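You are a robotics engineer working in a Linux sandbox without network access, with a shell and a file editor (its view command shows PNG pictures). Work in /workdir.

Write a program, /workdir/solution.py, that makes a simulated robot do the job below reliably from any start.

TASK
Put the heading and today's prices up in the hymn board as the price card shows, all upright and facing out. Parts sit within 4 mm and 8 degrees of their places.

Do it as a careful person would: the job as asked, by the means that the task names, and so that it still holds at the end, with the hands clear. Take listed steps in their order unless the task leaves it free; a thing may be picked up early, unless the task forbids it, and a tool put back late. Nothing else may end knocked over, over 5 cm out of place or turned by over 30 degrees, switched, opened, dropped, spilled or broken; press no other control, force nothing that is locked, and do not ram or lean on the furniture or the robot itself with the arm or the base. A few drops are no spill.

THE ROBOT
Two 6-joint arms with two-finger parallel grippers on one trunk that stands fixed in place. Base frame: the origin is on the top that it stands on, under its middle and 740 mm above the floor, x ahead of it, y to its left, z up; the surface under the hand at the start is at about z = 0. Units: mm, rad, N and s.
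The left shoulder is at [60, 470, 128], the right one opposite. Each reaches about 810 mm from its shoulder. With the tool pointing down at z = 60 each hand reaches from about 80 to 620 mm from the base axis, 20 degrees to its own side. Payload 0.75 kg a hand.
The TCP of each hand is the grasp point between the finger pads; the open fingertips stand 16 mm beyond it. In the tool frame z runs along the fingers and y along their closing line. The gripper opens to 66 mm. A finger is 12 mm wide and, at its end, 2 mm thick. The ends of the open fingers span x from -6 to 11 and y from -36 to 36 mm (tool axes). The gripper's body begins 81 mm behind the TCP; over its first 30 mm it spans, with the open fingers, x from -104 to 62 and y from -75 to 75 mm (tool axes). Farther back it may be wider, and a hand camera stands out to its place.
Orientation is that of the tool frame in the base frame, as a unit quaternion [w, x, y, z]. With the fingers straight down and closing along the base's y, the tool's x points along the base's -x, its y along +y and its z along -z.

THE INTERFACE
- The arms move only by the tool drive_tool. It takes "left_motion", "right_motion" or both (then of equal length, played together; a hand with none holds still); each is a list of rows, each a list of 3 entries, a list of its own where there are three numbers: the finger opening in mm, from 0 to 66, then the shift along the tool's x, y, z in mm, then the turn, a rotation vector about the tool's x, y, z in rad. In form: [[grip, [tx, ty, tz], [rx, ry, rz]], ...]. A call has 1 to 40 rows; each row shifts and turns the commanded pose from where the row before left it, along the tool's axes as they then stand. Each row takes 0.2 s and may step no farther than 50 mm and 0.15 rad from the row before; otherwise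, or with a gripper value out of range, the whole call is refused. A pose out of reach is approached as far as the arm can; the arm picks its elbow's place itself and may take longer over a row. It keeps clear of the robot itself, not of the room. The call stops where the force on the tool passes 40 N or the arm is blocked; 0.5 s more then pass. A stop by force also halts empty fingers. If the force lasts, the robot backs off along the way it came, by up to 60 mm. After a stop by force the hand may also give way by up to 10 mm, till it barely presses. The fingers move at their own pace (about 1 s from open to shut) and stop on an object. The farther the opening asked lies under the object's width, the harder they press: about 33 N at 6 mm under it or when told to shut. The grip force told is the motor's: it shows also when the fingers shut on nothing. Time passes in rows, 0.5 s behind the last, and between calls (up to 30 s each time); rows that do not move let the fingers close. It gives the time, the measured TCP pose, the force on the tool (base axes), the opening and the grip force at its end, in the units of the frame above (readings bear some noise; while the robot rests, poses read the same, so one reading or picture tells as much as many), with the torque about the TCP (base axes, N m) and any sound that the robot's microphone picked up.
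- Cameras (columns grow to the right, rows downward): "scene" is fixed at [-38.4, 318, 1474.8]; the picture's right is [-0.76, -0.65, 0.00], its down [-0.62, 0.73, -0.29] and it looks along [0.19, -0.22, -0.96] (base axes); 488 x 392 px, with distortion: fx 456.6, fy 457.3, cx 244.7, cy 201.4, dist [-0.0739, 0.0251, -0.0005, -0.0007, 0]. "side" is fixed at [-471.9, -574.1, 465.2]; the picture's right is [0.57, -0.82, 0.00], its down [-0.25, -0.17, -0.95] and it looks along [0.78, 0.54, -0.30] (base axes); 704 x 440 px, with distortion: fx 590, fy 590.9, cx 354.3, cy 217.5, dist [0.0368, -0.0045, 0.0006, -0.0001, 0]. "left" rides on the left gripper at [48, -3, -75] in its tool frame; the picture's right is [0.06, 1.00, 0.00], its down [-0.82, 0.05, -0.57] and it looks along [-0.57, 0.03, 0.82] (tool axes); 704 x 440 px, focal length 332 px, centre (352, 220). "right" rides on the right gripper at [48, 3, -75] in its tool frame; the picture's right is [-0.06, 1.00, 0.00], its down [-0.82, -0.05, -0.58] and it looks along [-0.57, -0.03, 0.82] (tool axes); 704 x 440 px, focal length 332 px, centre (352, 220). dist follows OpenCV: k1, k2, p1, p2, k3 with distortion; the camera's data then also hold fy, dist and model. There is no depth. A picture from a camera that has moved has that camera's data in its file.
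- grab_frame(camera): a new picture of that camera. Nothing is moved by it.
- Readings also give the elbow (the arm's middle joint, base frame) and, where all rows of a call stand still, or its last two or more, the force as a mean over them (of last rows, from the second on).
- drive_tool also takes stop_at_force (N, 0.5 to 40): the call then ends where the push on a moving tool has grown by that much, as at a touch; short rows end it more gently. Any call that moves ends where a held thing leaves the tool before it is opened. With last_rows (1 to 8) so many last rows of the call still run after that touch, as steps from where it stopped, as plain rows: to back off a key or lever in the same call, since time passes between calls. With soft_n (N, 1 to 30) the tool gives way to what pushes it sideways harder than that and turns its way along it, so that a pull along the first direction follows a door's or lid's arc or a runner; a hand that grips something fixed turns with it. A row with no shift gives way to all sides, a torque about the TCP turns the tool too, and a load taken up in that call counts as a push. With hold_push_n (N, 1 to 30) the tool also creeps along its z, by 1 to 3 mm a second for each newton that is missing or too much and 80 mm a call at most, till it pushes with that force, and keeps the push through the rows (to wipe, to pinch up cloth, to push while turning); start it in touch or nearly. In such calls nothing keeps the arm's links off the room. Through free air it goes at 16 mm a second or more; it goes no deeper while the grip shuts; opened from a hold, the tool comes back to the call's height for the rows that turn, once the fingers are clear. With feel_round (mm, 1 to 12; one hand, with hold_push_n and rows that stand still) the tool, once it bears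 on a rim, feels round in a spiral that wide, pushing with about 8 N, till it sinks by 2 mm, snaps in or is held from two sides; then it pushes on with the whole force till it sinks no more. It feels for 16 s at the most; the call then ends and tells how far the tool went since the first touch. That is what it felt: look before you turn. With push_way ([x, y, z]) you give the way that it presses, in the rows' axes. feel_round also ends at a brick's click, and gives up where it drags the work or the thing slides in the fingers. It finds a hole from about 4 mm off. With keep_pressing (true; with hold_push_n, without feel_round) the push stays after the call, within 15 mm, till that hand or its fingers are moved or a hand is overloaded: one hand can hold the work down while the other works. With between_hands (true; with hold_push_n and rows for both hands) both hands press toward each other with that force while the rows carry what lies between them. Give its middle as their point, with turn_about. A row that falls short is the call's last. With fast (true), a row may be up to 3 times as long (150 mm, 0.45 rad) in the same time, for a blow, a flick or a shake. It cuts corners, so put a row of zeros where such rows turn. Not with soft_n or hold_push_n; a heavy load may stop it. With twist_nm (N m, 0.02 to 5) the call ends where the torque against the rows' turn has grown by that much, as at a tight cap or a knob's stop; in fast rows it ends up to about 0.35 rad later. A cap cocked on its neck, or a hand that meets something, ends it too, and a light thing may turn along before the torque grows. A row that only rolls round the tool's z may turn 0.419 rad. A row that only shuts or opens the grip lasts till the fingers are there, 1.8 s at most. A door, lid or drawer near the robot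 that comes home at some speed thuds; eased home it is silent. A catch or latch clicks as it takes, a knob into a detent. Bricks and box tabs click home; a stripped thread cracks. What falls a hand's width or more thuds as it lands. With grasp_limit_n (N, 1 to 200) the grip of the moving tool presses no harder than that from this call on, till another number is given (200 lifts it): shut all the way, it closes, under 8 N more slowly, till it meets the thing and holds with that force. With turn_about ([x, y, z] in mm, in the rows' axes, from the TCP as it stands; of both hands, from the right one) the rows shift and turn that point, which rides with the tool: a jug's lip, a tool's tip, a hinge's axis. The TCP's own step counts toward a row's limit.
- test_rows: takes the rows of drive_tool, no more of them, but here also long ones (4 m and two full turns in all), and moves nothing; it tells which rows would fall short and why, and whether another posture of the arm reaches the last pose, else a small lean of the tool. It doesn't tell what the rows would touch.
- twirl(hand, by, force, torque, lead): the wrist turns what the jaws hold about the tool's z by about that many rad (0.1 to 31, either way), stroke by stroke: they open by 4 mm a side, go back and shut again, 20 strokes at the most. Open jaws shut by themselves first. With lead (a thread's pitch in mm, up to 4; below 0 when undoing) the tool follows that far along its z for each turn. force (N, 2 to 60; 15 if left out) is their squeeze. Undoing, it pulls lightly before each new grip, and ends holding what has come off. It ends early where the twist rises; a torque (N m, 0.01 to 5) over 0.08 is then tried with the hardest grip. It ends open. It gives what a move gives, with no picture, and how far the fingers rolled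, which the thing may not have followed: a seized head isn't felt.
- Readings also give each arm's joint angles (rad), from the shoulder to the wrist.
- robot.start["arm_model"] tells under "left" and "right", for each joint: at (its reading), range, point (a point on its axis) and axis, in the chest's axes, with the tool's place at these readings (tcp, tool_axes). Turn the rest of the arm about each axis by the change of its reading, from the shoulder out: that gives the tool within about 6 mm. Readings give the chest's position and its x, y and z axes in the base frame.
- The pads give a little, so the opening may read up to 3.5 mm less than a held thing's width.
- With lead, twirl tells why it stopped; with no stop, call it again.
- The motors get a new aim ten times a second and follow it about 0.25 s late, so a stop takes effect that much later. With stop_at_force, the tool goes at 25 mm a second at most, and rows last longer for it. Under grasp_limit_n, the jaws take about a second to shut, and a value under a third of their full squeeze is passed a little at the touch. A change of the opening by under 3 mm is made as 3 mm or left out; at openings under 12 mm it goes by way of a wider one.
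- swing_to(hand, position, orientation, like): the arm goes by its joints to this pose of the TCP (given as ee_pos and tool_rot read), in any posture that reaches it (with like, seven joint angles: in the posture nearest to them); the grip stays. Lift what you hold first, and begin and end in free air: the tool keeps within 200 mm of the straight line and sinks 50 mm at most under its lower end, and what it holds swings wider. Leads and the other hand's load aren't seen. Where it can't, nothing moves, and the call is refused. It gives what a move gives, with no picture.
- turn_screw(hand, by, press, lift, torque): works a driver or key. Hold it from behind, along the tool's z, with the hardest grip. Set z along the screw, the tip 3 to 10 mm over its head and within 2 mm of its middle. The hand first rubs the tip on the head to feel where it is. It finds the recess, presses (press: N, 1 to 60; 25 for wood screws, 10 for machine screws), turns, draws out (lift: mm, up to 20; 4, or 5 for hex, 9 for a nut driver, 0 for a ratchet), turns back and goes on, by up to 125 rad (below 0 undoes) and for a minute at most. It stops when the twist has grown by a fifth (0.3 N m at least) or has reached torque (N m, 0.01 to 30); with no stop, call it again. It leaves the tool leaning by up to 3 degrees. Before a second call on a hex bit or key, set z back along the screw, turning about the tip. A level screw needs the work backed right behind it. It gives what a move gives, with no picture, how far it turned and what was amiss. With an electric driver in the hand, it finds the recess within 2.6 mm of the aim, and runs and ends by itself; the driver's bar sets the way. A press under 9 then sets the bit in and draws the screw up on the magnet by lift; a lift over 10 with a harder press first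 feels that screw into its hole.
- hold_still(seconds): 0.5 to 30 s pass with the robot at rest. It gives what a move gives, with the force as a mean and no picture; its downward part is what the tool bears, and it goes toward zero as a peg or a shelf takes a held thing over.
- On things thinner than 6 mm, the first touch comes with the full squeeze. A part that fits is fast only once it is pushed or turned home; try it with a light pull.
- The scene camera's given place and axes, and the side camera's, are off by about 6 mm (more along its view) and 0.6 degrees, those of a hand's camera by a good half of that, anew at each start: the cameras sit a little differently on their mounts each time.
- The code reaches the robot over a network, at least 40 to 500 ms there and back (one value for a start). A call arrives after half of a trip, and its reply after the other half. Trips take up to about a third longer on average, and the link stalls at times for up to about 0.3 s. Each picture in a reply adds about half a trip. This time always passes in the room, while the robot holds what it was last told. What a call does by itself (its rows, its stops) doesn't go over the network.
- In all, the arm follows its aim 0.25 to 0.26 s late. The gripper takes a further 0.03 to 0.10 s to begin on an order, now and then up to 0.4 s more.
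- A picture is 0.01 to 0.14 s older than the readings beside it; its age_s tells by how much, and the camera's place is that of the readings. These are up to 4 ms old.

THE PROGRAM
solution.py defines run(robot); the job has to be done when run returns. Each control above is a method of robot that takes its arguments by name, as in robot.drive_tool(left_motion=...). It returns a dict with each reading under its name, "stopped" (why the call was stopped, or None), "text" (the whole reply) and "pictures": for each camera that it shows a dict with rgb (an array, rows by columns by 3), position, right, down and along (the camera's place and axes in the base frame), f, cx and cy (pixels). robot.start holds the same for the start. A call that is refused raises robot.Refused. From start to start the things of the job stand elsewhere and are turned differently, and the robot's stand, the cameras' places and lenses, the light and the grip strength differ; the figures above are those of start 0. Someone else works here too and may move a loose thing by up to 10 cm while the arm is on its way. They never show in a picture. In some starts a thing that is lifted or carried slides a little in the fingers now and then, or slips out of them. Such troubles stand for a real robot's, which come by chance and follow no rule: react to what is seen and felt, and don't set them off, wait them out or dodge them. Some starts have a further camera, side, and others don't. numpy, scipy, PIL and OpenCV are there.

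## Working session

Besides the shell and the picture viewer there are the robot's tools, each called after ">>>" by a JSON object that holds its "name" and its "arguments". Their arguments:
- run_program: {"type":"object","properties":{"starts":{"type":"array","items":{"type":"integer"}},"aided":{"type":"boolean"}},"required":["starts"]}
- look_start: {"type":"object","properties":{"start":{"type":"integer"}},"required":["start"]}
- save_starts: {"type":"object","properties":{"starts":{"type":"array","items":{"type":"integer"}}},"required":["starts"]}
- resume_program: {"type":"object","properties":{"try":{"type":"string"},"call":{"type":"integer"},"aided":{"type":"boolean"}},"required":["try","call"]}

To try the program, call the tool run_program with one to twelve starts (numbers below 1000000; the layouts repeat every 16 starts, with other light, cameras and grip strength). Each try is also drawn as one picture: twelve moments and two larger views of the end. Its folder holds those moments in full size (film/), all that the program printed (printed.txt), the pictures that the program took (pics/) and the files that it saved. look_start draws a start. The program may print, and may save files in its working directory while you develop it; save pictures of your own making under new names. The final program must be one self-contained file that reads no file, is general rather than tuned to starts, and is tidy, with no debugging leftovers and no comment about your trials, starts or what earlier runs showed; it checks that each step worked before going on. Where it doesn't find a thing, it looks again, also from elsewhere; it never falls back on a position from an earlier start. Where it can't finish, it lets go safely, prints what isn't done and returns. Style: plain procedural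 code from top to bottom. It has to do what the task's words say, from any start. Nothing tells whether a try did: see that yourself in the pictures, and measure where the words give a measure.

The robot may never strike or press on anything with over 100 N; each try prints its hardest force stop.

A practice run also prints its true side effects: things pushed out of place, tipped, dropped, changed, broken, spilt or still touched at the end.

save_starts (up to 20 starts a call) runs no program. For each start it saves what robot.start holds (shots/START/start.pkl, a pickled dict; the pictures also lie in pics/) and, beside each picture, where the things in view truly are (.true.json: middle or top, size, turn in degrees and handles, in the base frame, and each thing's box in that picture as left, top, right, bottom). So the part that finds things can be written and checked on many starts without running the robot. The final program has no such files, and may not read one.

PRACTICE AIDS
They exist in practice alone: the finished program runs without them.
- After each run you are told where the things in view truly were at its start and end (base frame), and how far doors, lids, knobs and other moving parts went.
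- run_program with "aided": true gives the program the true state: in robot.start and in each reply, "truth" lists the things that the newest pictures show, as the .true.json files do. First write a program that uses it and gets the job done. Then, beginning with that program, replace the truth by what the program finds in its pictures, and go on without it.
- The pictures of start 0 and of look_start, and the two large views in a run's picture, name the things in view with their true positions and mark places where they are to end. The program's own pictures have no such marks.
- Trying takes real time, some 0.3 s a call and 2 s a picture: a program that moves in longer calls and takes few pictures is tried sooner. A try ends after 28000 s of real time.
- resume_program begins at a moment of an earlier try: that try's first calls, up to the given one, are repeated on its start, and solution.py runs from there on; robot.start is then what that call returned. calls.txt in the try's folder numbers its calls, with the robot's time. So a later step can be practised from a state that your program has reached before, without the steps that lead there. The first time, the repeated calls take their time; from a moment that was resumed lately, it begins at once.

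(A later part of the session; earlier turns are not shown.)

```bash
cd /workdir && ls && wc -l src/*.py && cat mk.sh && cat src/1_base.py src/2_motion.py
```

```text
V.pkl
V2.pkl
an1.py
an2.py
an3.py
ba0.py
blobs.py
card.py
dev.py
dev.txt
dev_collect.py
dev_drop.py
dev_slip.py
e2.py
e3.py
ed.py
fing.py
fitb.py
fitb2.py
kin.py
lib.py
mk.sh
ml.py
mont.py
mv.py
pics
reach.py
rep.py
rep2.py
runs
scene2.pkl
shots
solution.py
src
src_v1
src_v2
src_v3
src_v4
src_v5
start0
t_a.py
t_b.py
t_ba.py
t_c.py
t_card.py
t_cov.py
t_f.py
t_g.py
t_g2.py
t_geo.py
t_h.py
t_lens.py
t_m.py
t_p.py
t_park.py
t_r.py
t_re.py
t_rim.py
t_rk.py
t_scene.py
t_scene2.py
t_slides.py
t_track.py
t_v.py
t_w.py
t_x.py
v
  291 src/1_base.py
  227 src/2_motion.py
  422 src/3_vision.py
   63 src/4_reading.py
  140 src/5_survey.py
  282 src/6_task.py
 1425 total
cd /workdir; cat src/[0-9]*.py > solution.py; [ "$1" = final ] || cat dev.py >> solution.py; python -c "import solution"
"""Put the heading and the day's prices up in the hymn board, as the price card shows.

The scene camera tells roughly where the board, the two racks and the card stand. The hand
cameras then fit edge models of these things, and one Kalman filter keeps both their places
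and the arms' joint errors. The card's words and digits are matched against the plates' faces,
and each plate is taken by its top edge, carried over and lowered into its slot.

A thing's own frame lies on the table: u to the right as seen from its front, v to its back,
z up. A plate's frame lies at the middle of its lower edge. Lengths are in mm.
"""
from contextlib import suppress
from types import SimpleNamespace

import cv2
import numpy as np
from scipy.ndimage import map_coordinates, maximum_filter
from scipy.optimize import linear_sum_assignment
from scipy.sparse.csgraph import dijkstra
from scipy.spatial import ConvexHull
from scipy.spatial.transform import Rotation

# Plates, slots and furniture.
PLATE_SIZE = {"tile": (42.0, 64.0), "slat": (120.0, 64.0), "heading": (170.0, 88.0)}
TIP = {"tile": 10.0, "slat": 5.0, "heading": 4.0}
GRIP_DEPTHS = {"tile": [12], "slat": [24, 18, 12], "heading": [40, 29, 18]}
THICKNESS = 6.0
SLOT_DEPTH = 14.3
TREAD_Z = [26.3, 78.3, 130.3, 182.3]
TREAD_FRONT = [-88.85, -38.85, 11.15, 61.15]
SLOT_V = [-75.0, -25.0, 25.0, 75.0]
COLUMNS = [("slat", -72.0), ("tile", 25.0), ("tile", 77.0)]
SLOT_NAMES = [f"the {row} row's {part}" for row in ("bottom", "middle", "top")
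              for part in ("slat", "first digit", "second digit")] + ["the heading"]
CARD_LEAN = np.radians(30.0)
CARD_COLUMNS = [(-155.5, -0.5), (16.0, 66.4), (74.8, 125.2)]
CARD_ROWS = [(27.0, 76.6), (87.0, 136.6), (147.0, 196.6)]

# The robot.
JOINTS = [0, 1, 3, 4, 5, 6]
JOINT_ERRORS = [0.001, 0.02, 0.025, 0.04, 0.04, 0.08]
JOINT_DRIFT = [0.002, 0.002, 0.002, 0.004, 0.003, 0.004]
CAMERA_ERRORS = [0.006, 0.006, 0.006]
WIDE, AJAR, LOOSE = 66.0, 28.0, 20.0
RETRIES = 3
FINGER_OUTLINE = np.array([[14.7, 18.1, -20.0], [7.7, 1.5, 16.0], [7.7, 0.0, 16.0],
                           [-2.3, 0.0, 16.0], [-17.0, 4.0, -25.0]])


# ---------------------------------------------------------------- poses and solids

def rot(vector):
    return cv2.Rodrigues(np.array(vector, float))[0]


def turn_of(matrix):
    return Rotation.from_matrix(matrix).as_rotvec()


def pose(position=(0, 0, 0), turn=(0, 0, 0)):
    result = np.eye(4)
    result[:3, :3] = rot(turn)
    result[:3, 3] = position
    return result


def pose_from(position, axes):
    result = np.eye(4)
    result[:3, :3] = Rotation.from_matrix(axes).as_matrix()
    result[:3, 3] = position
    return result


def inv(frame):
    result = np.eye(4)
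    result[:3, :3] = frame[:3, :3].T
    result[:3, 3] = -frame[:3, :3].T @ frame[:3, 3]
    return result


def apply(frame, points):
    return np.asarray(points, float) @ frame[:3, :3].T + frame[:3, 3]


def difference(start, end):
    """The shift and the turn from one pose to another, in the first one's axes."""
    step = inv(start) @ end
    return np.r_[step[:3, 3], turn_of(step[:3, :3])]


def between(start, end, step):
    """Poses along the straight line, about step mm apart, without the first."""
    change = difference(start, end)
    count = int(max(np.linalg.norm(change[:3]), 250 * np.linalg.norm(change[3:])) / step) + 1
    return [start @ pose(change[:3] * k / count, change[3:] * k / count) for k in range(1, count + 1)]


def grid(*axes):
    return np.array(np.meshgrid(*axes, indexing="ij"), float).reshape(len(axes), -1).T


def solid(points):
    """The convex hull of points: its face planes, and its edges with the two faces at each."""
    points = np.array(points, float)
    hull = ConvexHull(points)
    planes, face = np.unique(hull.equations.round(5) + 0.0, axis=0, return_inverse=True)
    face = face.ravel()
    edges = [[*np.delete(corners, k), face[i], face[other]]
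             for i, corners in enumerate(hull.simplices)
             for k, other in enumerate(hull.neighbors[i]) if face[i] < face[other]]
    return SimpleNamespace(points=points, planes=planes, edges=np.array(edges))


def moved(body, frame):
    return SimpleNamespace(points=apply(frame, body.points), planes=body.planes @ inv(frame), edges=body.edges)


def first_hit(bodies, origin, rays):
    """For each ray, the multiple of it at which it first enters one of the solids."""
    nearest = np.full(len(rays), np.inf)
    for body in bodies:
        rate = rays @ body.planes[:, :3].T + 1e-12
        reach = -(body.planes @ np.r_[origin, 1]) / rate
        enter = np.where(rate < 0, reach, 0).max(1)
        leave = np.where(rate > 0, reach, np.inf).min(1)
        nearest = np.minimum(nearest, np.where(enter < leave, enter, np.inf))
    return nearest


def plate_solid(kind):
    width, height = PLATE_SIZE[kind]
    if kind == "heading":
        half = [(width / 2, 0), (width / 2, 52.8), (0, height)]
    else:
        radius = 11.0
        half = [(width / 2, 0)] + [(width / 2 - radius * (1 - np.cos(a)), height - radius * (1 - np.sin(a)))
                                   for a in np.linspace(0, np.pi / 2, 5)]
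    return solid(np.unique([(s * u, t * THICKNESS / 2, z) for u, z in half for s in (-1, 1) for t in (-1, 1)], axis=0))


PLATES = {kind: plate_solid(kind) for kind in PLATE_SIZE}


# ---------------------------------------------------------------- models of the things

def new_slot(kind, u, v, floor, filled):
    """A slot. Its writing is that of its plate's face; what the card shows for it is wanted."""
    return SimpleNamespace(kind=kind, frame=pose([u, v, floor]), filled=filled, writing=None, wanted=None, done=False)


def line(start, end, dark_side, signed=True, weight=1.0):
    """A straight edge. An unsigned one may be darker on either side."""
    return np.r_[start, end, dark_side, signed, weight].astype(float)


def rim_lines(slot, z, weight):
    """The outline of a slot's dark inside, just under its bevel."""
    u, v = PLATE_SIZE[slot.kind][0] / 2 + 0.75, 3.6
    lines = []
    for s in (-1, 1):
        lines.append(line(*apply(slot.frame, [[-u, s * v, z], [u, s * v, z]]), [0, -s, 0], weight=weight))
        lines.append(line(*apply(slot.frame, [[s * u, -2.4, z], [s * u, 2.4, z]]), [-s, 0, 0], weight=2 * weight))
    return lines


def new_thing(name, index, slots, solids, lines):
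    return SimpleNamespace(name=name, index=np.arange(index, index + 3), slots=slots, solids=solids, lines=lines,
                           behind=None, scene_place=None, confirmed=False)


def board_model(index):
    slots = [new_slot(kind, u, v, z - SLOT_DEPTH, False)
             for row, v, z in zip(3 * [COLUMNS] + [[("heading", 0.0)]], SLOT_V, TREAD_Z) for kind, u in row]
    inner, outer, back = 145.0, 156.8, 88.8
    solids, lines = [], [rim for slot in slots for rim in rim_lines(slot, SLOT_DEPTH - 1, 1.0)]
    for front, rear, z in zip(TREAD_FRONT, TREAD_FRONT[1:] + [back], TREAD_Z):
        solids.append(solid(grid([-inner, inner], [front + 0.5, back - 0.5], [0, z - 1.6])))
        lines.append(line([-inner, front, z], [inner, front, z], [0, 1, 1], False, 0.6))
        lines += [line([s * inner, front + 2, z], [s * inner, rear - 2, z], [s, 0, 0], False, 0.6) for s in (-1, 1)]
    lines.append(line([-inner, back, TREAD_Z[3]], [inner, back, TREAD_Z[3]], [0, -1, -1], False, 0.6))
    cheek = [(-92, 0), (-92, 35.8), (78, 221.5), (93, 207.3), (93, 0)]
    for s in (-1, 1):
        solids.append(solid([(s * u, v, z) for u in (inner + 0.5, outer - 0.5) for v, z in cheek]))
        lines += [line([s * u, -89, 40.3], [s * u, 76.6, 221.1], [-s, 0, 0], False, 0.3) for u in (inner, outer)]
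    return new_thing("hymn board", index, slots, solids, lines)


def rack_model(name, index, size, slots):
    base = solid(grid([-size[0] / 2, size[0] / 2], [-size[1] / 2, size[1] / 2], [0, 16.4]))
    corners = np.array([[-1, -1], [1, -1], [1, 1], [-1, 1], [-1, -1]]) * size / 2
    lines = [line([*a, 18], [*b, 18], [*(a + b), 0], False, 0.05) for a, b in zip(corners, corners[1:])]
    slots = [new_slot(kind, u, v, 6.0, True) for kind, u, v in slots]
    return new_thing(name, index, slots, [base], lines + [rim for slot in slots for rim in rim_lines(slot, 11, 0.15)])


def on_card(u, s):
    """The point of the card's face that lies s up its slope."""
    return np.stack(np.broadcast_arrays(u, np.sin(CARD_LEAN) * s, np.cos(CARD_LEAN) * s), -1)


def card_model(index):
    lines = []
    for left, right in CARD_COLUMNS:
        for low, high in CARD_ROWS:
            lines += [line(on_card(left + 6, s), on_card(right - 6, s), on_card(0, way), weight=0.05)
                      for s, way in ((low, 1), (high, -1))]
            lines += [line(on_card(u, low + 6), on_card(u, high - 6), [way, 0, 0], weight=0.05)
                      for u, way in ((left, 1), (right, -1))]
    body = solid([(u, v, z) for u in (-210, 210) for v, z in ((2, 0), (195, 0), (155, 265))])
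    return new_thing("price card", index, [], [body], lines)


def plates_in(thing, but=None):
    return [moved(PLATES[slot.kind], slot.frame) for slot in thing.slots if slot.filled and slot is not but]


def thing_pose(thing, state):
    x, y, yaw = state[thing.index]
    return pose([x, y, 0], [0, 0, yaw])


# ---------------------------------------------------------------- kinematics

def new_arm(start, hand):
    model, chest = start["arm_model"][hand], np.array(start["chest position"])
    axes = np.array(model["axis"])[JOINTS]
    arm = SimpleNamespace(
        hand=hand, side=1 if hand == "left" else -1,
        zero=np.array(model["at"])[JOINTS], axes=axes / np.linalg.norm(axes, axis=1)[:, None],
        points=np.array(model["point"])[JOINTS] + chest, limits=np.array(model["range"])[JOINTS],
        tool=pose_from(model["tcp"] + chest, np.array(model["tool_axes"]).T),
        grip=WIDE, way=np.zeros(6), bias=np.zeros((3, 6)), held=None, in_hand=None, seen=set(),
        state=np.zeros(21), covariance=np.diag(np.r_[JOINT_ERRORS, CAMERA_ERRORS, np.ones(12)] ** 2))
    take_readings(arm, start)
    arm.command = arm.read.copy()
    arm.lens = arm.eye = inv(arm.read) @ camera_pose(start["pictures"][hand])
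    return arm


def take_readings(arm, reply):
    w, x, y, z = reply[arm.hand + "_tool_rot"]
    arm.read = pose(reply[arm.hand + "_ee_pos"], Rotation.from_quat([x, y, z, w]).as_rotvec())
    arm.joints = inverse(arm, arm.read, np.array(reply[arm.hand + "_joint angles"])[JOINTS])[0]
    arm.opening = reply[arm.hand + "_opening"]


def links(arm, joints):
    """The tool's pose, and the axis and a point of each joint."""
    turn, shift = np.eye(3), np.zeros(3)
    axes, points = np.empty((6, 3)), np.empty((6, 3))
    for k, angle in enumerate(joints - arm.zero):
        axes[k], points[k] = turn @ arm.axes[k], turn @ arm.points[k] + shift
        turn = turn @ rot(arm.axes[k] * angle)
        shift = points[k] - turn @ arm.points[k]
    frame = np.eye(4)
    frame[:3, :3], frame[:3, 3] = turn, shift
    return frame @ arm.tool, axes, points


def forward(arm, joints):
    return links(arm, joints)[0]


def inverse(arm, target, seed=None):
    """Joint angles for a pose of the tool, and whether they reach it well within their range."""
    if seed is None:
        wrist = apply(target, [0, 0, -200]) - arm.points[0]
        bearing, facing = np.arctan2(wrist[1], wrist[0]), np.arctan2(target[1, 0], target[0, 0])
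        seed = [-arm.side * bearing, 0, 1.5, 0, 1.6, arm.side * ((facing - bearing) % (2 * np.pi) - np.pi)]
    joints = np.array(seed, float)
    for _ in range(30):
        tool, axes, points = links(arm, joints)
        error = np.r_[target[:3, 3] - tool[:3, 3], 200 * turn_of(target[:3, :3] @ tool[:3, :3].T)]
        if np.abs(error).max() < 0.01:
            low, high = arm.limits.T
            return joints, bool((joints > low + 0.15).all() and (joints < high - 0.1).all() and joints[4] > 0.25)
        rates = np.c_[np.cross(axes, tool[:3, 3] - points), 200 * axes].T
        step = np.linalg.solve(rates.T @ rates + 10 * np.eye(6), rates.T @ error)
        joints += step * min(1, 0.4 / np.abs(step).max())
    return joints, False


def tool_pose(arm):
    """Where the tool truly is, as far as the pictures have shown the joints' errors."""
    return forward(arm, arm.joints + arm.state[:6])


def joints_for(arm, target, seed=None):
    """The joint readings at which the tool truly has this pose."""
    error = arm.state[:6]
    joints, reached = inverse(arm, target, None if seed is None else seed + error)
    return joints - error, reached


# ---------------------------------------------------------------- moving an arm

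class Trouble(Exception):
    """A step didn't work."""


class NoWay(Trouble):
    """An arm can't get to where it is wanted."""


class Astray(Trouble):
    """A plate has left the fingers and isn't known to stand in its slot."""


def lag(arm, joints, way):
    """How far each joint's command has to lie beyond the joint to bring it there in that way."""
    reach = np.linalg.norm(forward(arm, joints)[:2, 3] - arm.points[0, :2]) - 380
    load = np.array([0, -13.2 - 0.062 * reach, -10.5, 0, -1.5, 0])
    friction = np.array([5.4, 10.1 + 0.013 * reach, 7.5, 2.7, 2.5, 5.5])
    return (load + way * friction) / 1000 + arm.bias[way.astype(int), np.arange(6)]


def joint_distance(change):
    """About how far a change of the joints moves the hand."""
    return np.linalg.norm(change * [500, 500, 450, 250, 250, 250], axis=-1)


def note_motion(job, reply):
    """Take over a move's readings, also of the resting arm, which creeps. The joints' errors drift with the way gone."""
    for arm in job.arms:
        before = arm.joints
        take_readings(arm, reply)
        way = np.linalg.norm(arm.joints - before)
        arm.covariance[range(6), range(6)] += min(0.0006, way) ** 2 + np.square(JOINT_DRIFT) * way


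def swing(job, arm, joints):
    """Go to nearby joint angles by an absolute command, as the sum of the rows drifts."""
    joints = joints + lag(arm, joints, arm.way)
    command = forward(arm, joints)
    x, y, z, w = Rotation.from_matrix(command[:3, :3]).as_quat().tolist()
    with suppress(job.robot.Refused):
        note_motion(job, job.robot.swing_to(hand=arm.hand, position=command[:3, 3].tolist(), orientation=[w, x, y, z],
                                            like=np.insert(joints, 2, 0).tolist()))
        arm.command = command


def send(job, arm, commands):
    """Play commanded poses as rows."""
    for first in range(0, len(commands), 40):
        rows = []
        for command in commands[first:first + 40]:
            step = difference(arm.command, command)
            rows.append([float(arm.grip), step[:3].tolist(), step[3:].tolist()])
            arm.command = command
        reply = job.robot.drive_tool(**{arm.hand + "_motion": rows})
        note_motion(job, reply)
        if reply["stopped"]:
            arm.way, arm.command = np.zeros(6), arm.read
            swing(job, arm, arm.joints)
        if arm.held and arm.opening < 1.5:
            arm.held = None
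            raise Astray("it slipped out of the fingers")
        if reply["stopped"]:
            raise Trouble(f"the {arm.hand} arm was stopped: {reply['stopped']}")


def drive(job, arm, path, free=True):
    """Follow a path of joint angles, making up for friction. In free air, learn from what is left."""
    commands, last = [arm.command], arm.joints
    for joints in path:
        moving = np.abs(joints - last) > 0.0007
        arm.way = np.where(moving, np.sign(joints - last), arm.way)
        last = np.where(moving, joints, last)
        commands += between(commands[-1], forward(arm, last + lag(arm, last, arm.way)), 36)
    send(job, arm, commands[1:] + commands[-1:])
    if free:
        arm.bias[arm.way.astype(int), np.arange(6)] += 0.6 * np.clip(last - arm.joints, -0.005, 0.005)
        arm.bias = np.clip(arm.bias, -0.02, 0.02)


def glide(job, arm, targets, step=10, free=True):
    """Take the tool along straight lines through these poses."""
    path, poses = [arm.joints], [tool_pose(arm)] + targets
    for start, end in zip(poses, poses[1:]):
        for target in between(start, end, step):
            joints, reached = joints_for(arm, target, path[-1])
            if not reached:
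                raise Trouble(f"the {arm.hand} arm can't reach")
            path.append(joints)
    drive(job, arm, path[1:], free)


def set_grip(job, arm, opening):
    arm.grip = opening
    send(job, arm, [arm.command])
    if abs(arm.opening - opening) > 3:
        send(job, arm, [arm.command] * 2)


# ---------------------------------------------------------------- keeping clear

def box_points(xs, ys, zs):
    """Points on the faces of a box, 12 mm apart at the most."""
    points = grid(*[np.linspace(low, high, int(np.ceil((high - low) / 12)) + 1) for low, high in (xs, ys, zs)])
    return points[((points == points.min(0)) | (points == points.max(0))).any(1)]


HAND_BODY = [box_points((-24, 24), (-75, 75), (-90, -78)), box_points((45, 66), (-10, 10), (-87, -65)),
             box_points((-104, -55), (-22, 22), (-133, -97)), box_points((-36, 36), (-36, 36), (-240, -100))[::3]]
FINGER_BODY = np.array([(x, y, z) for back, front, outer, z in ((-2, 8, 2, 16), (-6, 10, 7, 4), (-11, 13, 13, -8),
                                                                (-17, 15, 18, -20), (-22, 22, 22, -32), (-28, 28, 25, -45),
                                                                (-28, 28, 25, -60))
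                        for x in (back, (back + front) / 2, front) for y in (0, outer / 2, outer)])
HAND_BOX = solid(np.r_[grid([-115, 75], [-85, 85], [-250, -70]), grid([-25, 25], [-55, 55], [25])])


def other_arm(job, arm):
    return job.arms[arm is job.arms[0]]


def hand_parts(opening):
    finger = FINGER_BODY + [0, opening / 2, 0]
    return HAND_BODY + [finger, finger * [1, -1, 1]]


def hand_points(opening, held=None, in_hand=None):
    """Points on the hand, and on the plate that it holds."""
    points = np.concatenate(hand_parts(opening))
    if held:
        width, height = PLATE_SIZE[held]
        plate = box_points((-width / 2, width / 2), (-THICKNESS / 2, THICKNESS / 2), (0, min(height, 64)))
        points = np.r_[points, apply(in_hand, plate)]
    return points


def obstacles(job, arm, but=None):
    """The face planes of all that stands about, and where each solid's planes begin.

    What the arm's own camera hasn't seen yet counts as larger.
    """
    other = other_arm(job, arm)
    planes = [body.planes for body in job.fixed] + [moved(HAND_BOX, tool_pose(other)).planes]
    for thing in job.things:
        if thing.scene_place is not None:
            doubt = [0, 0, 0, 0 if thing.name in arm.seen else 10]
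            planes += [moved(body, thing_pose(thing, arm.state)).planes - doubt
                       for body in thing.solids + plates_in(thing, but)]
    return np.concatenate(planes), np.cumsum([0] + [len(each) for each in planes[:-1]])


def clearance(room, points, tool):
    planes, firsts = room
    planes = (planes @ tool).astype(np.float32)
    return np.maximum.reduceat(planes[:, :3] @ points.T.astype(np.float32) + planes[:, 3:], firsts).min()


def carried_points(arm):
    return hand_points(max(arm.grip, arm.opening), arm.held, arm.in_hand)


def waypoints(job, arm, joints):
    """Joint angles that lead away from a pose: upward, to the board's front and towards the shoulder."""
    tool = forward(arm, joints)
    front = -thing_pose(job.board, arm.state)[:3, 1]
    inward = (arm.points[0] - tool[:3, 3]) * [1, 1, 0]
    inward /= np.linalg.norm(inward)
    shifts = [aside + [0, 0, up] for up in (0, 15, 35, 60, 100, 150, 210)
              for aside in (0 * front, 50 * front, 110 * front, 70 * inward, 140 * inward)]
    found = [inverse(arm, pose(shift) @ tool, joints) for shift in shifts[1:]]
    raised = [joints - [0, angle, 0, 0, 0, 0] for angle in (0.1, 0.25, 0.5)]
    return [each for each, reached in found if reached] + raised + [np.r_[joints[0], -0.2, 1.1, 0, 1.7, joints[5]]]


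def route(job, arm, target, margin):
    """The shortest clear way to a pose over some waypoints, as joint angles at its corners, or None."""
    goal, reached = joints_for(arm, target)
    if not reached:
        return None
    room, points = obstacles(job, arm), carried_points(arm)
    ends = [(end[:3, 3], margin + 2 - clearance(room, points, end)) for end in (tool_pose(arm), target)]

    def spare_room(joints):
        tool = forward(arm, joints + arm.state[:6])
        slack = max(0, *(max(0, lack) * (1 - np.linalg.norm(tool[:3, 3] - end) / 150) for end, lack in ends))
        return clearance(room, points, tool) - margin + slack

    def is_clear(a, b):
        gone, length = 0, joint_distance(b - a)
        while gone < length:
            spare = spare_room(a + (b - a) * gone / length)
            if spare < 0:
                return False
            gone += max(10, 0.8 * spare)
        return True

    nodes = [each for end in (arm.joints, goal) for each in waypoints(job, arm, end) if spare_room(each) > 0]
    nodes = np.array([arm.joints, goal] + nodes)
    cost, checked = joint_distance(nodes[:, None] - nodes) + 25, set()
    for _ in range(400):
        before = dijkstra(cost, indices=1, return_predecessors=True)[1]
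        if before[0] < 0:
            break
        way = [0]
        while way[-1] != 1:
            way.append(before[way[-1]])
        for a, b in zip(way, way[1:]):
            if (a, b) not in checked and not is_clear(nodes[a], nodes[b]):
                cost[a, b] = cost[b, a] = np.inf
                break
            checked.add((a, b))
        else:
            return nodes[way]
    return None


def travel(job, arm, target, margins=(25, 14, 7)):
    """Go to a pose through free air, with the first of these margins that leaves a way."""
    for margin in margins:
        way = route(job, arm, target, margin)
        if way is not None:
            drive(job, arm, [joints for a, b in zip(way, way[1:])
                             for joints in np.linspace(a, b, int(joint_distance(b - a) / 30) + 2)[1:]], False)
            return swing(job, arm, way[-1])
    raise NoWay(f"the {arm.hand} arm has no clear way")
```

```bash
cd /workdir && cat src/3_vision.py src/4_reading.py
```

```text
# ---------------------------------------------------------------- pictures and edges

def camera_pose(picture):
    return pose_from(picture["position"], np.c_[picture["right"], picture["down"], picture["along"]])


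def project(picture, camera, points):
    """Pixels of points, with NaN for those behind the camera."""
    local = apply(inv(camera), points)
    flat = local[..., :2] / np.where(local[..., 2:] > 10, local[..., 2:], np.nan)
    if "dist" in picture:
        k1, k2, p1, p2, k3 = picture["dist"]
        x, y = flat[..., 0], flat[..., 1]
        r2 = x * x + y * y
        radial = 1 + r2 * (k1 + r2 * (k2 + r2 * k3))
        flat = np.stack([x * radial + 2 * p1 * x * y + p2 * (r2 + 2 * x * x),
                         y * radial + p1 * (r2 + 2 * y * y) + 2 * p2 * x * y], -1)
    return flat * [picture["f"], picture.get("fy", picture["f"])] + [picture["cx"] - 0.5, picture["cy"] - 0.5]


def rays_through(picture, camera, pixels):
    flat = (pixels - [picture["cx"] - 0.5, picture["cy"] - 0.5]) / picture["f"]
    return np.c_[flat, np.ones(len(flat))] @ camera[:3, :3].T


def sample(image, pixels, outside=0.0):
    pixels = np.nan_to_num(pixels, nan=-9.0)
    return map_coordinates(image, [pixels[..., 1], pixels[..., 0]], order=1, cval=outside)


def blur(image, sigma):
    return cv2.GaussianBlur(np.asarray(image, np.float32), (0, 0), sigma)


def finger_corners(opening):
    return [(FINGER_OUTLINE + [0, opening / 2, 0]) * [1, s, 1] for s in (-1, 1)]


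def free_area(arm, picture):
    """1 where a hand camera's picture isn't covered by the fingers."""
    height, width = picture["rgb"].shape[:2]
    covered = np.zeros((height, width), np.uint8)
    for border, corners in zip((0, width), finger_corners(arm.opening)):
        outer, heel, top, low, inner = project(picture, arm.eye, corners)
        shoulder = heel + (outer - heel) * 35 / (outer - heel)[1]
        foot = low + (inner - low) * (height - low[1]) / (inner - low)[1]
        outline = [top, heel, shoulder, (border, shoulder[1]), (border, height), foot, low]
        cv2.fillPoly(covered, [np.int32(outline)], 1)
    return 1.0 - cv2.dilate(covered, np.ones((11, 11)))


def new_shot(arm, picture):
    """A hand camera's picture, with its red part brought to an even brightness."""
    red = picture["rgb"][..., 0].astype(float)
    red = blur(220 * (red / max(60, np.percentile(red, 92))) ** 1.5, 0.7)
    return SimpleNamespace(picture=picture, red=red, free=free_area(arm, picture), joints=arm.joints.copy())


def take_shot(job, arm):
    return new_shot(arm, job.robot.grab_frame(camera=arm.hand)["pictures"][arm.hand])


def masked(shot, camera, points):
    """The shot without what lies within these points' outline."""
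    pixels = project(shot.picture, camera, points)
    outline = cv2.convexHull(np.int32(np.rint(pixels[np.isfinite(pixels[:, 0])])))
    return SimpleNamespace(**{**vars(shot), "free": cv2.fillConvexPoly(shot.free.copy(), outline, 0)})


def silhouette(body, eye, weight):
    """The edges of a dark solid that form its outline as seen from a point."""
    facing = body.planes @ np.r_[eye, 1] > 0
    middle = body.points.mean(0)
    return [line(body.points[a], body.points[b], middle - body.points[a], True, weight)
            for a, b, one, other in body.edges if facing[one] != facing[other]]


def edge_points(picture, camera, lines):
    """Points along the lines, with their pixels and the normals towards the dark side."""
    lines = np.array(lines)
    along = lines[:, 3:6] - lines[:, :3]
    length = np.linalg.norm(along, axis=1)
    counts = np.where(length < 4.5, 1, np.maximum(3, length // 3.5)).astype(int)
    which = np.repeat(np.arange(len(lines)), counts)
    part = np.concatenate([(np.arange(count) + 0.5) / count for count in counts])
    points = lines[which, :3] + along[which] * part[:, None]
    pixels = project(picture, camera, points)
    tangent = project(picture, camera, points + 1e-3 * along[which]) - pixels
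    normals = tangent[:, ::-1] * [-1, 1] / (np.linalg.norm(tangent, axis=1)[:, None] + 1e-12)
    darker = project(picture, camera, points + 1e-3 * lines[which, 6:9]) - pixels
    normals *= np.sign((darker * normals).sum(1))[:, None]
    return SimpleNamespace(points=points, pixels=pixels, normals=normals,
                           signed=lines[which, 9] > 0, weight=lines[which, 10])


def only(edges, keep):
    return SimpleNamespace(**{name: values[keep] for name, values in vars(edges).items()})


def visible_edges(shot, camera, lines, light, dark):
    """The edge points that show in a shot: not hidden, and with no dark solid beside them."""
    edges = edge_points(shot.picture, camera, lines)
    eye = camera[:3, 3]
    beside = [edges.pixels + reach * edges.normals for reach in (-4, 4)]
    edges = only(edges, (sample(shot.free, beside[0]) > 0.9) & (sample(shot.free, beside[1]) > 0.9))
    rays = edges.points - eye
    keep = first_hit(light + dark, eye, rays) > 1 - 0.3 / np.linalg.norm(rays, axis=1)
    for reach in (2.5, 6):
        rays = rays_through(shot.picture, camera, edges.pixels - reach * edges.normals)
        keep &= first_hit(dark, eye, rays) >= first_hit(light, eye, rays)
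    return only(edges, keep)


def edge_offsets(image, edges, reach):
    """How far along its normal each edge point's edge lies in the image, and whether one was found."""
    steps = np.arange(-reach - 1, reach + 1.01, 0.5)
    profile = sample(image, edges.pixels[:, None] + edges.normals[:, None] * steps[:, None], np.nan)
    fall = profile[:, :-2] - profile[:, 2:]
    fall = np.nan_to_num(np.where(edges.signed[:, None], fall, np.abs(fall)))
    peaks = fall * (fall == maximum_filter(fall, (1, 3)))
    best = (peaks * np.exp(-0.6 * (steps[1:-1] / reach) ** 2))[:, 1:-1].argmax(1) + 1
    rows = np.arange(len(best))
    before, peak, after = fall[rows, best - 1], fall[rows, best], fall[rows, best + 1]
    offsets = steps[1:-1][best] + 0.25 * np.clip((after - before) / (2 * peak - before - after + 1e-6), -1, 1)
    least = np.where(edges.signed, np.clip(0.15 * np.nan_to_num(profile).max(1), 2, 5), 3)
    return offsets, peaks[rows, best] > least


def edge_rates(picture, camera, edges):
    """How the edge points move along their normals as the camera shifts and turns."""
    local = apply(inv(camera), edges.points)
    slope = picture["f"] * np.c_[edges.normals, -(edges.normals * local[:, :2]).sum(1) / local[:, 2]] / local[:, 2:]
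    return np.c_[-slope, np.cross(slope, local)]


def fit_edges(shot, camera_at, edges_at, covariance, change, reaches):
    """Fit a state's change, whose prior has this covariance, to the edges in a shot."""
    prior = np.linalg.inv(covariance)
    for reach in reaches:
        camera = camera_at(change)
        edges = edges_at(camera)
        offsets, found = edge_offsets(shot.red, edges, reach)
        found &= edges.signed | (reach < 6)
        if found.sum() < 6:
            return SimpleNamespace(change=change, covariance=covariance, share=0.0, count=0, surprise=0.0)
        motion = np.array([difference(camera, camera_at(change + 1e-4 * unit)) for unit in np.eye(len(change))]).T / 1e-4
        rates = edge_rates(shot.picture, camera, edges) @ motion
        step = np.zeros(len(change))
        for _ in range(6):
            miss = offsets - rates @ step
            weight = found * edges.weight / (1 + (miss / max(0.7, reach / 4)) ** 2) / max(1, reach / 3) ** 2
            information = prior + rates.T @ (rates * weight[:, None])
            step = np.linalg.solve(information, rates.T @ (weight * offsets) - prior @ change)
        change = change + step
    good = found & (np.abs(offsets - rates @ step) < 1.5)
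    lit = np.clip(sample(shot.red, edges.pixels - 2.5 * edges.normals) / 50, 0.4, 1)
    return SimpleNamespace(change=change, covariance=np.linalg.inv(information), count=good.sum(),
                           share=edges.weight @ good / (edges.weight @ np.maximum(edges.signed * lit, good) + 1e-6),
                           surprise=np.sqrt(change @ prior @ change))


def darkening(image, sigma):
    """The image's slope towards the dark, as two pictures."""
    smooth = blur(np.log(image + 20), sigma)
    return [-cv2.Sobel(smooth, cv2.CV_32F, *order) * sigma / 3 for order in ((1, 0), (0, 1))]


def edge_match(slopes, pixels, normals):
    """How well each of several sets of pixels lies on edges with these normals."""
    height, width = slopes[0].shape
    inside = (pixels > 0).all(-1) & (pixels < [width - 1, height - 1]).all(-1)
    columns, rows = np.moveaxis(np.where(inside[..., None], pixels + 0.5, 0).astype(int), -1, 0)
    fall = slopes[0][rows, columns] * normals[:, 0] + slopes[1][rows, columns] * normals[:, 1]
    return (np.clip(fall, -0.1, 0.5) * inside).sum(-1)


def calibrate_camera(arm, shots):
    """Find how a hand's camera sits on its mount from the open fingers' outline."""
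    picture = shots[0].picture
    shot = SimpleNamespace(picture=picture, red=np.mean([each.red for each in shots], 0))
    lines = []
    for s, (outer, heel, top, low, inner) in zip((-1, 1), finger_corners(arm.opening)):
        lines += [line(heel + 0.1 * (outer - heel), heel + 0.7 * (outer - heel), [-1, 0, -1]),
                  line(top + 0.15 * (low - top), top + 0.85 * (low - top), [0, s, 0], weight=2.0),
                  line(low + 0.1 * (inner - low), low + 0.9 * (inner - low), [0, s, 0])]
    edges = edge_points(picture, arm.lens, lines)
    shifts = grid(np.arange(-9, 9, 0.5), np.arange(-9, 9, 0.5), np.arange(-16, 16, 1.0))
    match = edge_match(darkening(shot.red, 1.5), project(picture, arm.lens, edges.points - shifts[:, None]), edges.normals)
    fit = fit_edges(shot, lambda shift: pose(shift) @ arm.lens, lambda camera: edge_points(picture, camera, lines),
                    25 * np.eye(3), shifts[match.argmax()], (4, 3, 2))
    if fit.share > 0.7:
        arm.eye = pose(fit.change) @ arm.lens
    return fit.share > 0.7


# ---------------------------------------------------------------- following things with a hand's camera

def eye_pose(arm, state):
    """The camera on the tool. The fingers' outline leaves a small turn about the fingertips open."""
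    return pose([0, 0, 12], state[6:9]) @ pose([0, 0, -12]) @ arm.eye


def camera_in(thing, arm, shot, state):
    tool = forward(arm, shot.joints + state[:6])
    return inv(thing_pose(thing, state)) @ tool @ eye_pose(arm, state)


def thing_edges(thing, arm, shot, camera):
    dark = plates_in(thing)
    weight = 0.1 if thing.name == "hymn board" else 0.6
    lines = list(thing.lines) + [each for body in dark for each in silhouette(body, camera[:3, 3], weight)]
    if thing.behind:
        shift = inv(thing_pose(thing, arm.state)) @ thing_pose(thing.behind, arm.state)
        dark += [moved(body, shift) for body in thing.behind.solids]
    if arm.held:
        dark.append(moved(PLATES[arm.held], camera @ inv(arm.eye) @ arm.in_hand))
    return visible_edges(shot, camera, lines, thing.solids, dark)


def likely_cameras(thing, arm, shot, camera, span):
    """Camera poses that bring the thing's edges onto the picture's, for it lying up to span mm off."""
    edges = thing_edges(thing, arm, shot, camera)
    edges = only(edges, np.flatnonzero(edges.signed)[::max(1, edges.signed.sum() // 200)])
    if len(edges.points) < 10:
        return []
    middle = edges.points.mean(0)
    steps = np.arange(-span, span, np.linalg.norm(middle - camera[:3, 3]) / 110)
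    shifts = grid(steps, steps, [0])
    yaws = np.radians(np.arange(-12, 12.1, 2))
    slopes = [slope * shot.free for slope in darkening(shot.red, 2.0)]
    turns = [pose(middle, [0, 0, yaw]) @ pose(-middle) for yaw in yaws]
    match = np.array([edge_match(slopes, project(shot.picture, camera, apply(turn, edges.points) + shifts[:, None]),
                                 edges.normals) for turn in turns])
    cube = match.reshape(len(yaws), len(steps), len(steps))
    peaks = np.flatnonzero(cube == maximum_filter(cube, 5))
    best = peaks[np.argsort(-match.ravel()[peaks])[:6]]
    return [inv(pose(shifts[k % len(shifts)]) @ turns[k // len(shifts)]) @ camera for k in best]


def track(thing, arm, shot, span=0):
    """Update the filter from a shot of a thing; with a span, search that far for it first."""
    index = np.r_[:9, thing.index]
    covariance = arm.covariance[np.ix_(index, index)]

    def camera_at(change):
        state = arm.state.copy()
        state[index] += change
        return camera_in(thing, arm, shot, state)

    def fit_from(change, reaches):
        return fit_edges(shot, camera_at, lambda camera: thing_edges(thing, arm, shot, camera), covariance, change, reaches)

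    fits = [fit_from(np.zeros(12), (12, 8, 5, 3, 2))]
    if span:
        camera = camera_at(np.zeros(12))
        motion = np.array([difference(camera, camera_at(1e-4 * unit)) for unit in np.eye(12)]).T / 1e-4
        gain = covariance @ motion.T @ np.linalg.inv(motion @ covariance @ motion.T + np.diag([0.01] * 3 + [1e-7] * 3))
        fits += [fit_from(gain @ difference(camera, other), (18, 13, 9, 5, 3, 2))
                 for other in likely_cameras(thing, arm, shot, camera, span)]
    fits = [fit for fit in fits if fit.share > 0.7 and fit.count > 25 and fit.surprise < 6 + fit.count / 200]
    if not fits:
        return False
    fit = max(fits, key=lambda fit: fit.count * fit.share ** 3)
    spread = arm.covariance[:, index] @ np.linalg.inv(covariance)
    arm.state += spread @ fit.change
    arm.covariance += spread @ (fit.covariance - covariance) @ spread.T
    arm.seen.add(thing.name)
    thing.confirmed = True
    return True


def find_plate(lines, shot, camera, expected, hidden_by):
    """The pose of a plate with this writing that lies near the expected pose, in the same plane, or None."""
    def edges_at(seen_from):
        return visible_edges(shot, seen_from, lines, [moved(body, seen_from @ inv(camera)) for body in hidden_by], [])

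    def plate_at(change):
        return expected @ pose(middle + change[:3], change[3:]) @ pose(-middle)

    edges = edge_points(shot.picture, inv(expected) @ camera, lines[::1 + len(lines) // 150])
    middle = edges.points.mean(0)
    slopes = [slope * shot.free for slope in darkening(shot.red, 1.2)]
    across, down, turns = np.arange(-24, 25, 1.5), np.arange(-54, 19, 1.5), np.radians(np.arange(-21, 22, 3))
    shifts = grid(across, [0], down)
    match = np.array([edge_match(slopes, project(shot.picture, inv(expected) @ camera,
                                                 (edges.points - middle) @ rot([0, turn, 0]).T + middle + shifts[:, None]),
                                 edges.normals) for turn in turns])
    cube = match.reshape(len(turns), len(across), len(down))
    peaks = np.flatnonzero(cube == maximum_filter(cube, 3))
    starts = [np.r_[shifts[k % len(shifts)], 0, turns[k // len(shifts)], 0] for k in peaks[np.argsort(-match.ravel()[peaks])[:4]]]
    fits = [fit_edges(shot, lambda change: inv(plate_at(change)) @ camera, edges_at,
                      np.diag([10, 0.1, 10, 0.002, 0.1, 0.002]) ** 2, start, (3, 2, 2)) for start in [np.zeros(6)] + starts]
    fit = max(fits, key=lambda fit: fit.count * fit.share ** 2)
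    return plate_at(fit.change) if fit.share > 0.7 and fit.count > max(12, len(lines) / 5) else None


# ---------------------------------------------------------------- finding things with the scene camera

def ring(half_u, half_v, z, centre_v=0):
    return np.r_[grid([-half_u, half_u], np.linspace(-half_v, half_v, 14) + centre_v, [z]),
                 grid(np.linspace(-half_u, half_u, 14), [centre_v - half_v, centre_v + half_v], [z])]


def scene_pattern(thing):
    """Triples of a feature's name, points that have it and points that lack it."""
    if thing.name == "price card":
        margin = np.r_[grid([-195, -180, 180, 195], np.arange(20, 290, 30)), grid(np.arange(-160, 161, 40), [292])]
        panel = np.r_[grid([-160, 160], np.arange(27, 210, 30)), grid(np.arange(-140, 141, 35), [21, 82, 142, 202])]
        around = np.r_[grid([-225, 225], np.arange(20, 290, 30)), grid(np.arange(-200, 201, 40), [-20])]
        return [("white", on_card(*margin.T), on_card(*np.r_[panel, around].T))]
    marks, gaps = [], []
    for slot in thing.slots:
        half = PLATE_SIZE[slot.kind][0] / 2 - 5
        across = np.linspace(-half, half, int(half / 8) + 2)
        marks.append(apply(slot.frame, grid(across, [0], [32, 56] if slot.filled else [SLOT_DEPTH])))
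        gaps.append(apply(slot.frame, grid(across, [-11, 11, 20, 30], [SLOT_DEPTH])))
    marks, gaps = np.concatenate(marks), np.concatenate(gaps)
    if thing.name == "hymn board":
        treads = np.concatenate([grid(np.linspace(-138, 138, 12), [v + 4, v + 28], [z])
                                 for v, z in zip(TREAD_FRONT, TREAD_Z)])
        return [("dark", marks, gaps), ("brown", treads, ring(170, 105, 0))]
    half_u, half_v = thing.solids[0].points.max(0)[:2]
    return [("dark", marks, np.r_[gaps, ring(half_u, half_v, 18), ring(half_u + 15, half_v + 15, 0)])]


def scene_features(job, picture):
    """Pictures of how dark, brown and white the scene is beside the table, with the arms left out."""
    camera = camera_pose(picture)
    rgb = blur(picture["rgb"], 0.7) + 1
    table = project(picture, camera, grid(np.arange(50, 600, 20), np.arange(-450, 451, 20), [0]))
    colours = np.array([sample(rgb[..., k], table) for k in range(3)]).T
    rgb /= np.median(colours[colours[:, 0] >= np.percentile(colours[:, 0], 60)], 0)
    features = {"dark": np.clip(1.6 * (0.8 - rgb[..., 0]), 0, 1),
                "brown": np.clip((0.96 - rgb[..., 1] / rgb[..., 0]) / 0.12, 0, 1) * (rgb[..., 0] > 0.3),
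                "white": np.clip((rgb[..., 2] / rgb[..., 0] - 1.1) / 0.4, 0, 1) * np.clip(5 * rgb[..., 0] - 3, 0, 1)}
    covered = np.zeros(rgb.shape[:2], np.uint8)
    for arm in job.arms:
        tool, _, points = links(arm, arm.joints)
        chain = np.r_[points, [apply(tool, [0, 0, -60])]]
        for a, b in zip(chain, chain[1:]):
            ends = np.int32(project(picture, camera, [a, b]))
            cv2.line(covered, tuple(ends[0]), tuple(ends[1]), 1, int(90 * picture["f"] / np.linalg.norm(a - camera[:3, 3])))
    return {name: np.where(covered, np.nan, image).astype(np.float32) for name, image in features.items()}


def scan(thing, picture, features, middle, xs, ys, yaws):
    """The best match of a thing's pattern over a grid of places, and that place."""
    camera = camera_pose(picture)
    pitch, margin = xs[1] - xs[0], int(300 / (xs[1] - xs[0]))
    plane = grid(*[values[0] + pitch * np.arange(-margin, len(values) + margin) for values in (xs, ys)])
    eye = apply(inv(pose([*middle[:2], 0], [0, 0, middle[2]])), camera[:3, 3])
    layers, scores = {}, np.zeros((len(yaws), len(xs), len(ys)), np.float32)
    for name, marks, gaps in scene_pattern(thing):
        gaps = gaps[first_hit(plates_in(thing) + thing.solids[4:], eye, gaps - eye) > 0.999]
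        for points, sign in ((marks, 1), (gaps, -1)):
            for z in set(points[:, 2]):
                if (name, z) not in layers:
                    seen = sample(features[name], project(picture, camera, np.c_[plane, np.full(len(plane), z)]), np.nan)
                    layers[name, z] = np.nan_to_num(seen, nan=0.2).reshape(len(xs) + 2 * margin, -1)
            for score, yaw in zip(scores, yaws):
                cells = np.rint(apply(pose(turn=[0, 0, yaw]), points)[:, :2] / pitch).astype(int) + margin
                total = sum(layers[name, z][i:i + len(xs), j:j + len(ys)] for (i, j), z in zip(cells, points[:, 2]))
                score += total * (sign / len(points))
    k, i, j = np.unravel_index(scores.argmax(), scores.shape)
    return scores.max() / len(scene_pattern(thing)), np.array([xs[i], ys[j], yaws[k]])


def scan_near(thing, picture, features, place, shift, pitch, turn, step):
    near = np.arange(-shift, shift + 0.1, pitch)
    return scan(thing, picture, features, place, place[0] + near, place[1] + near,
                place[2] + np.radians(np.arange(-turn, turn + 0.1, step)))


def find_in_scene(thing, picture, features, anywhere):
    """A thing's place in the scene picture: anywhere, or else a nearby one that beats its old place. Or None."""
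    if anywhere:
        side = {"slat rack": 1, "number rack": -1}.get(thing.name, 0)
        xs, ys = np.arange(40, 720, 5.0), np.arange(-600 if side < 1 else -50, 600 if side > -1 else 50, 5.0)
        _, place = scan(thing, picture, features, [300, 300 * side, -np.pi / 2], xs, ys, np.radians(np.arange(-150, -29, 4)))
        least = 0.2
    else:
        _, place = scan_near(thing, picture, features, thing.scene_place, 120, 5, 32, 4)
        least = max(0.15, scan_near(thing, picture, features, thing.scene_place, 7.5, 2.5, 3, 1.5)[0]) + 0.15
    score, place = scan_near(thing, picture, features, place, 15, 2.5, 6, 1)
    return place if score > least else None


def look_round(job, afresh=False):
    """Put what the scene camera shows at a new place into the filters, and tell which things those are.

    Afresh, it searches the whole table for what no hand camera has confirmed.
    """
    picture = job.robot.grab_frame(camera="scene")["pictures"]["scene"]
    features, news = scene_features(job, picture), []
    for thing in job.things:
        place = find_in_scene(thing, picture, features, afresh and not thing.confirmed)
        if place is None:
            continue
        thing.scene_place, thing.confirmed = place, False
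        news.append(thing.name)
        for arm in job.arms:
            arm.seen.discard(thing.name)
            arm.state[thing.index] = place
            arm.covariance[thing.index, :] = arm.covariance[:, thing.index] = 0
            arm.covariance[thing.index, thing.index] = [18.0 ** 2, 18.0 ** 2, 0.05 ** 2]
    return news


def new_job(robot):
    job = SimpleNamespace(robot=robot, arms=[new_arm(robot.start, "left"), new_arm(robot.start, "right")], failures=0)
    job.board = board_model(9)
    job.slats = rack_model("slat rack", 12, (200, 230), [("slat", 0, v) for v in (-100, -50, 0, 50)] + [("heading", 0, 100)])
    job.tiles = rack_model("number rack", 15, (190, 160), [("tile", u, v) for v in (-60, 0, 60) for u in (-60, 0, 60)])
    job.slats.behind = job.tiles.behind = job.board
    job.card = card_model(18)
    job.things = [job.board, job.slats, job.tiles, job.card]
    job.fixed = [solid(grid([-900, 900], [-900, 900], [-100, 0])), solid(grid([-52, 52], [-52, 52], [0, 65])),
                 solid(np.r_[grid([-40, 40], [-36, 36], [65, 100]), grid([-240, -175], [-30, 30], [700])])]
    job.fixed += [solid(grid([-20, 140], arm.points[0, 1] + [-80, 80], [0, 20])) for arm in job.arms]
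    job.fixed += [solid(grid([10, 110], arm.points[0, 1] + [-50, 50], [0, 160])) for arm in job.arms]
    return job



# ---------------------------------------------------------------- reading the card and the plates

def writing(shot, camera, points, hidden_by=()):
    """The light writing on a dark face, given as a grid of points: its picture and its outline. None where it doesn't show."""
    pixels = project(shot.picture, camera, points)
    eye = camera[:3, 3]
    covered = first_hit(hidden_by, eye, points.reshape(-1, 3) - eye).reshape(points.shape[:2]) < 1
    if (sample(shot.free, pixels) < 0.9).mean() + covered.mean() > 0.04:
        return None
    grey = np.where(covered, 0, sample(blur(shot.picture["rgb"].mean(2), 0.6), pixels))
    dark, light = np.percentile(grey, [35, 98])
    ink = np.clip((grey - dark) / max(light - dark, 12) * 1.6 - 0.3, 0, 1)
    _, labels, stats, _ = cv2.connectedComponentsWithStats(np.uint8(ink > 0.4))
    strokes = np.uint8(np.isin(labels, 1 + np.flatnonzero(stats[1:, cv2.CC_STAT_HEIGHT] > 0.15 * len(ink))))
    if strokes.mean() < 0.02:
        return None
    lines = []
    for contour in cv2.findContours(strokes, cv2.RETR_LIST, cv2.CHAIN_APPROX_NONE)[0]:
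        corners = points[contour[::5, 0, 1], contour[::5, 0, 0]]
        lines += [line(a, b, np.cross([0, 1, 0], b - a), weight=0.3) for a, b in zip(corners, corners[1:])]
    left, top, width, height = cv2.boundingRect(strokes)
    return SimpleNamespace(ink=ink[top:top + height, left:left + width], lines=lines)


def face_writing(rack, slot, arm, shot):
    half, top = {"tile": (17, 62), "slat": (58.5, 58), "heading": (78, 54)}[slot.kind]
    points = np.stack(np.broadcast_arrays(np.arange(-half, half, 0.5), -THICKNESS / 2, np.arange(top, 16, -0.5)[:, None]), -1)
    to_plate = inv(slot.frame)
    return writing(shot, to_plate @ camera_in(rack, arm, shot, arm.state), points,
                   [moved(body, to_plate) for body in plates_in(rack, slot)])


def cell_writing(card, row, column, arm, shot):
    (left, right), (low, high) = CARD_COLUMNS[column], CARD_ROWS[row]
    points = on_card(np.arange(left + 4, right - 4, 0.5), np.arange(high - 3, low + 3, -0.5)[:, None])
    return writing(shot, camera_in(card, arm, shot, arm.state), points)


def unlikeness(one, other, width):
    """How much two writings differ, with their columns free to stretch a little."""
    columns = []
    for ink in (one.ink, other.ink):
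        image = blur(cv2.resize(np.float32(ink), (width, 20), interpolation=cv2.INTER_AREA), 1.0)
        columns.append((image - image.mean()).T / image.std())
    cost = ((columns[0][:, None] - columns[1][None]) ** 2).mean(2)
    total = np.full((width + 1, width + 1), np.inf)
    total[0, 0] = 0
    for i in range(width):
        for j in range(max(0, i - width // 12), min(width, i + width // 12 + 1)):
            total[i + 1, j + 1] = cost[i, j] + min(total[i, j], total[i, j + 1] + 0.2, total[i + 1, j] + 0.2)
    return total[-1, -1] / width


def mismatch(source, slot):
    """Under 1 where the plate in a rack's slot shows what the card wants for a slot of the board."""
    if source.kind != slot.kind or source.writing is None:
        return 10.0
    if slot.kind == "heading":
        return 0.0
    width, limit = (96, 0.85) if slot.kind == "slat" else (18, 0.4)
    return unlikeness(slot.wanted, source.writing, width) / limit
```

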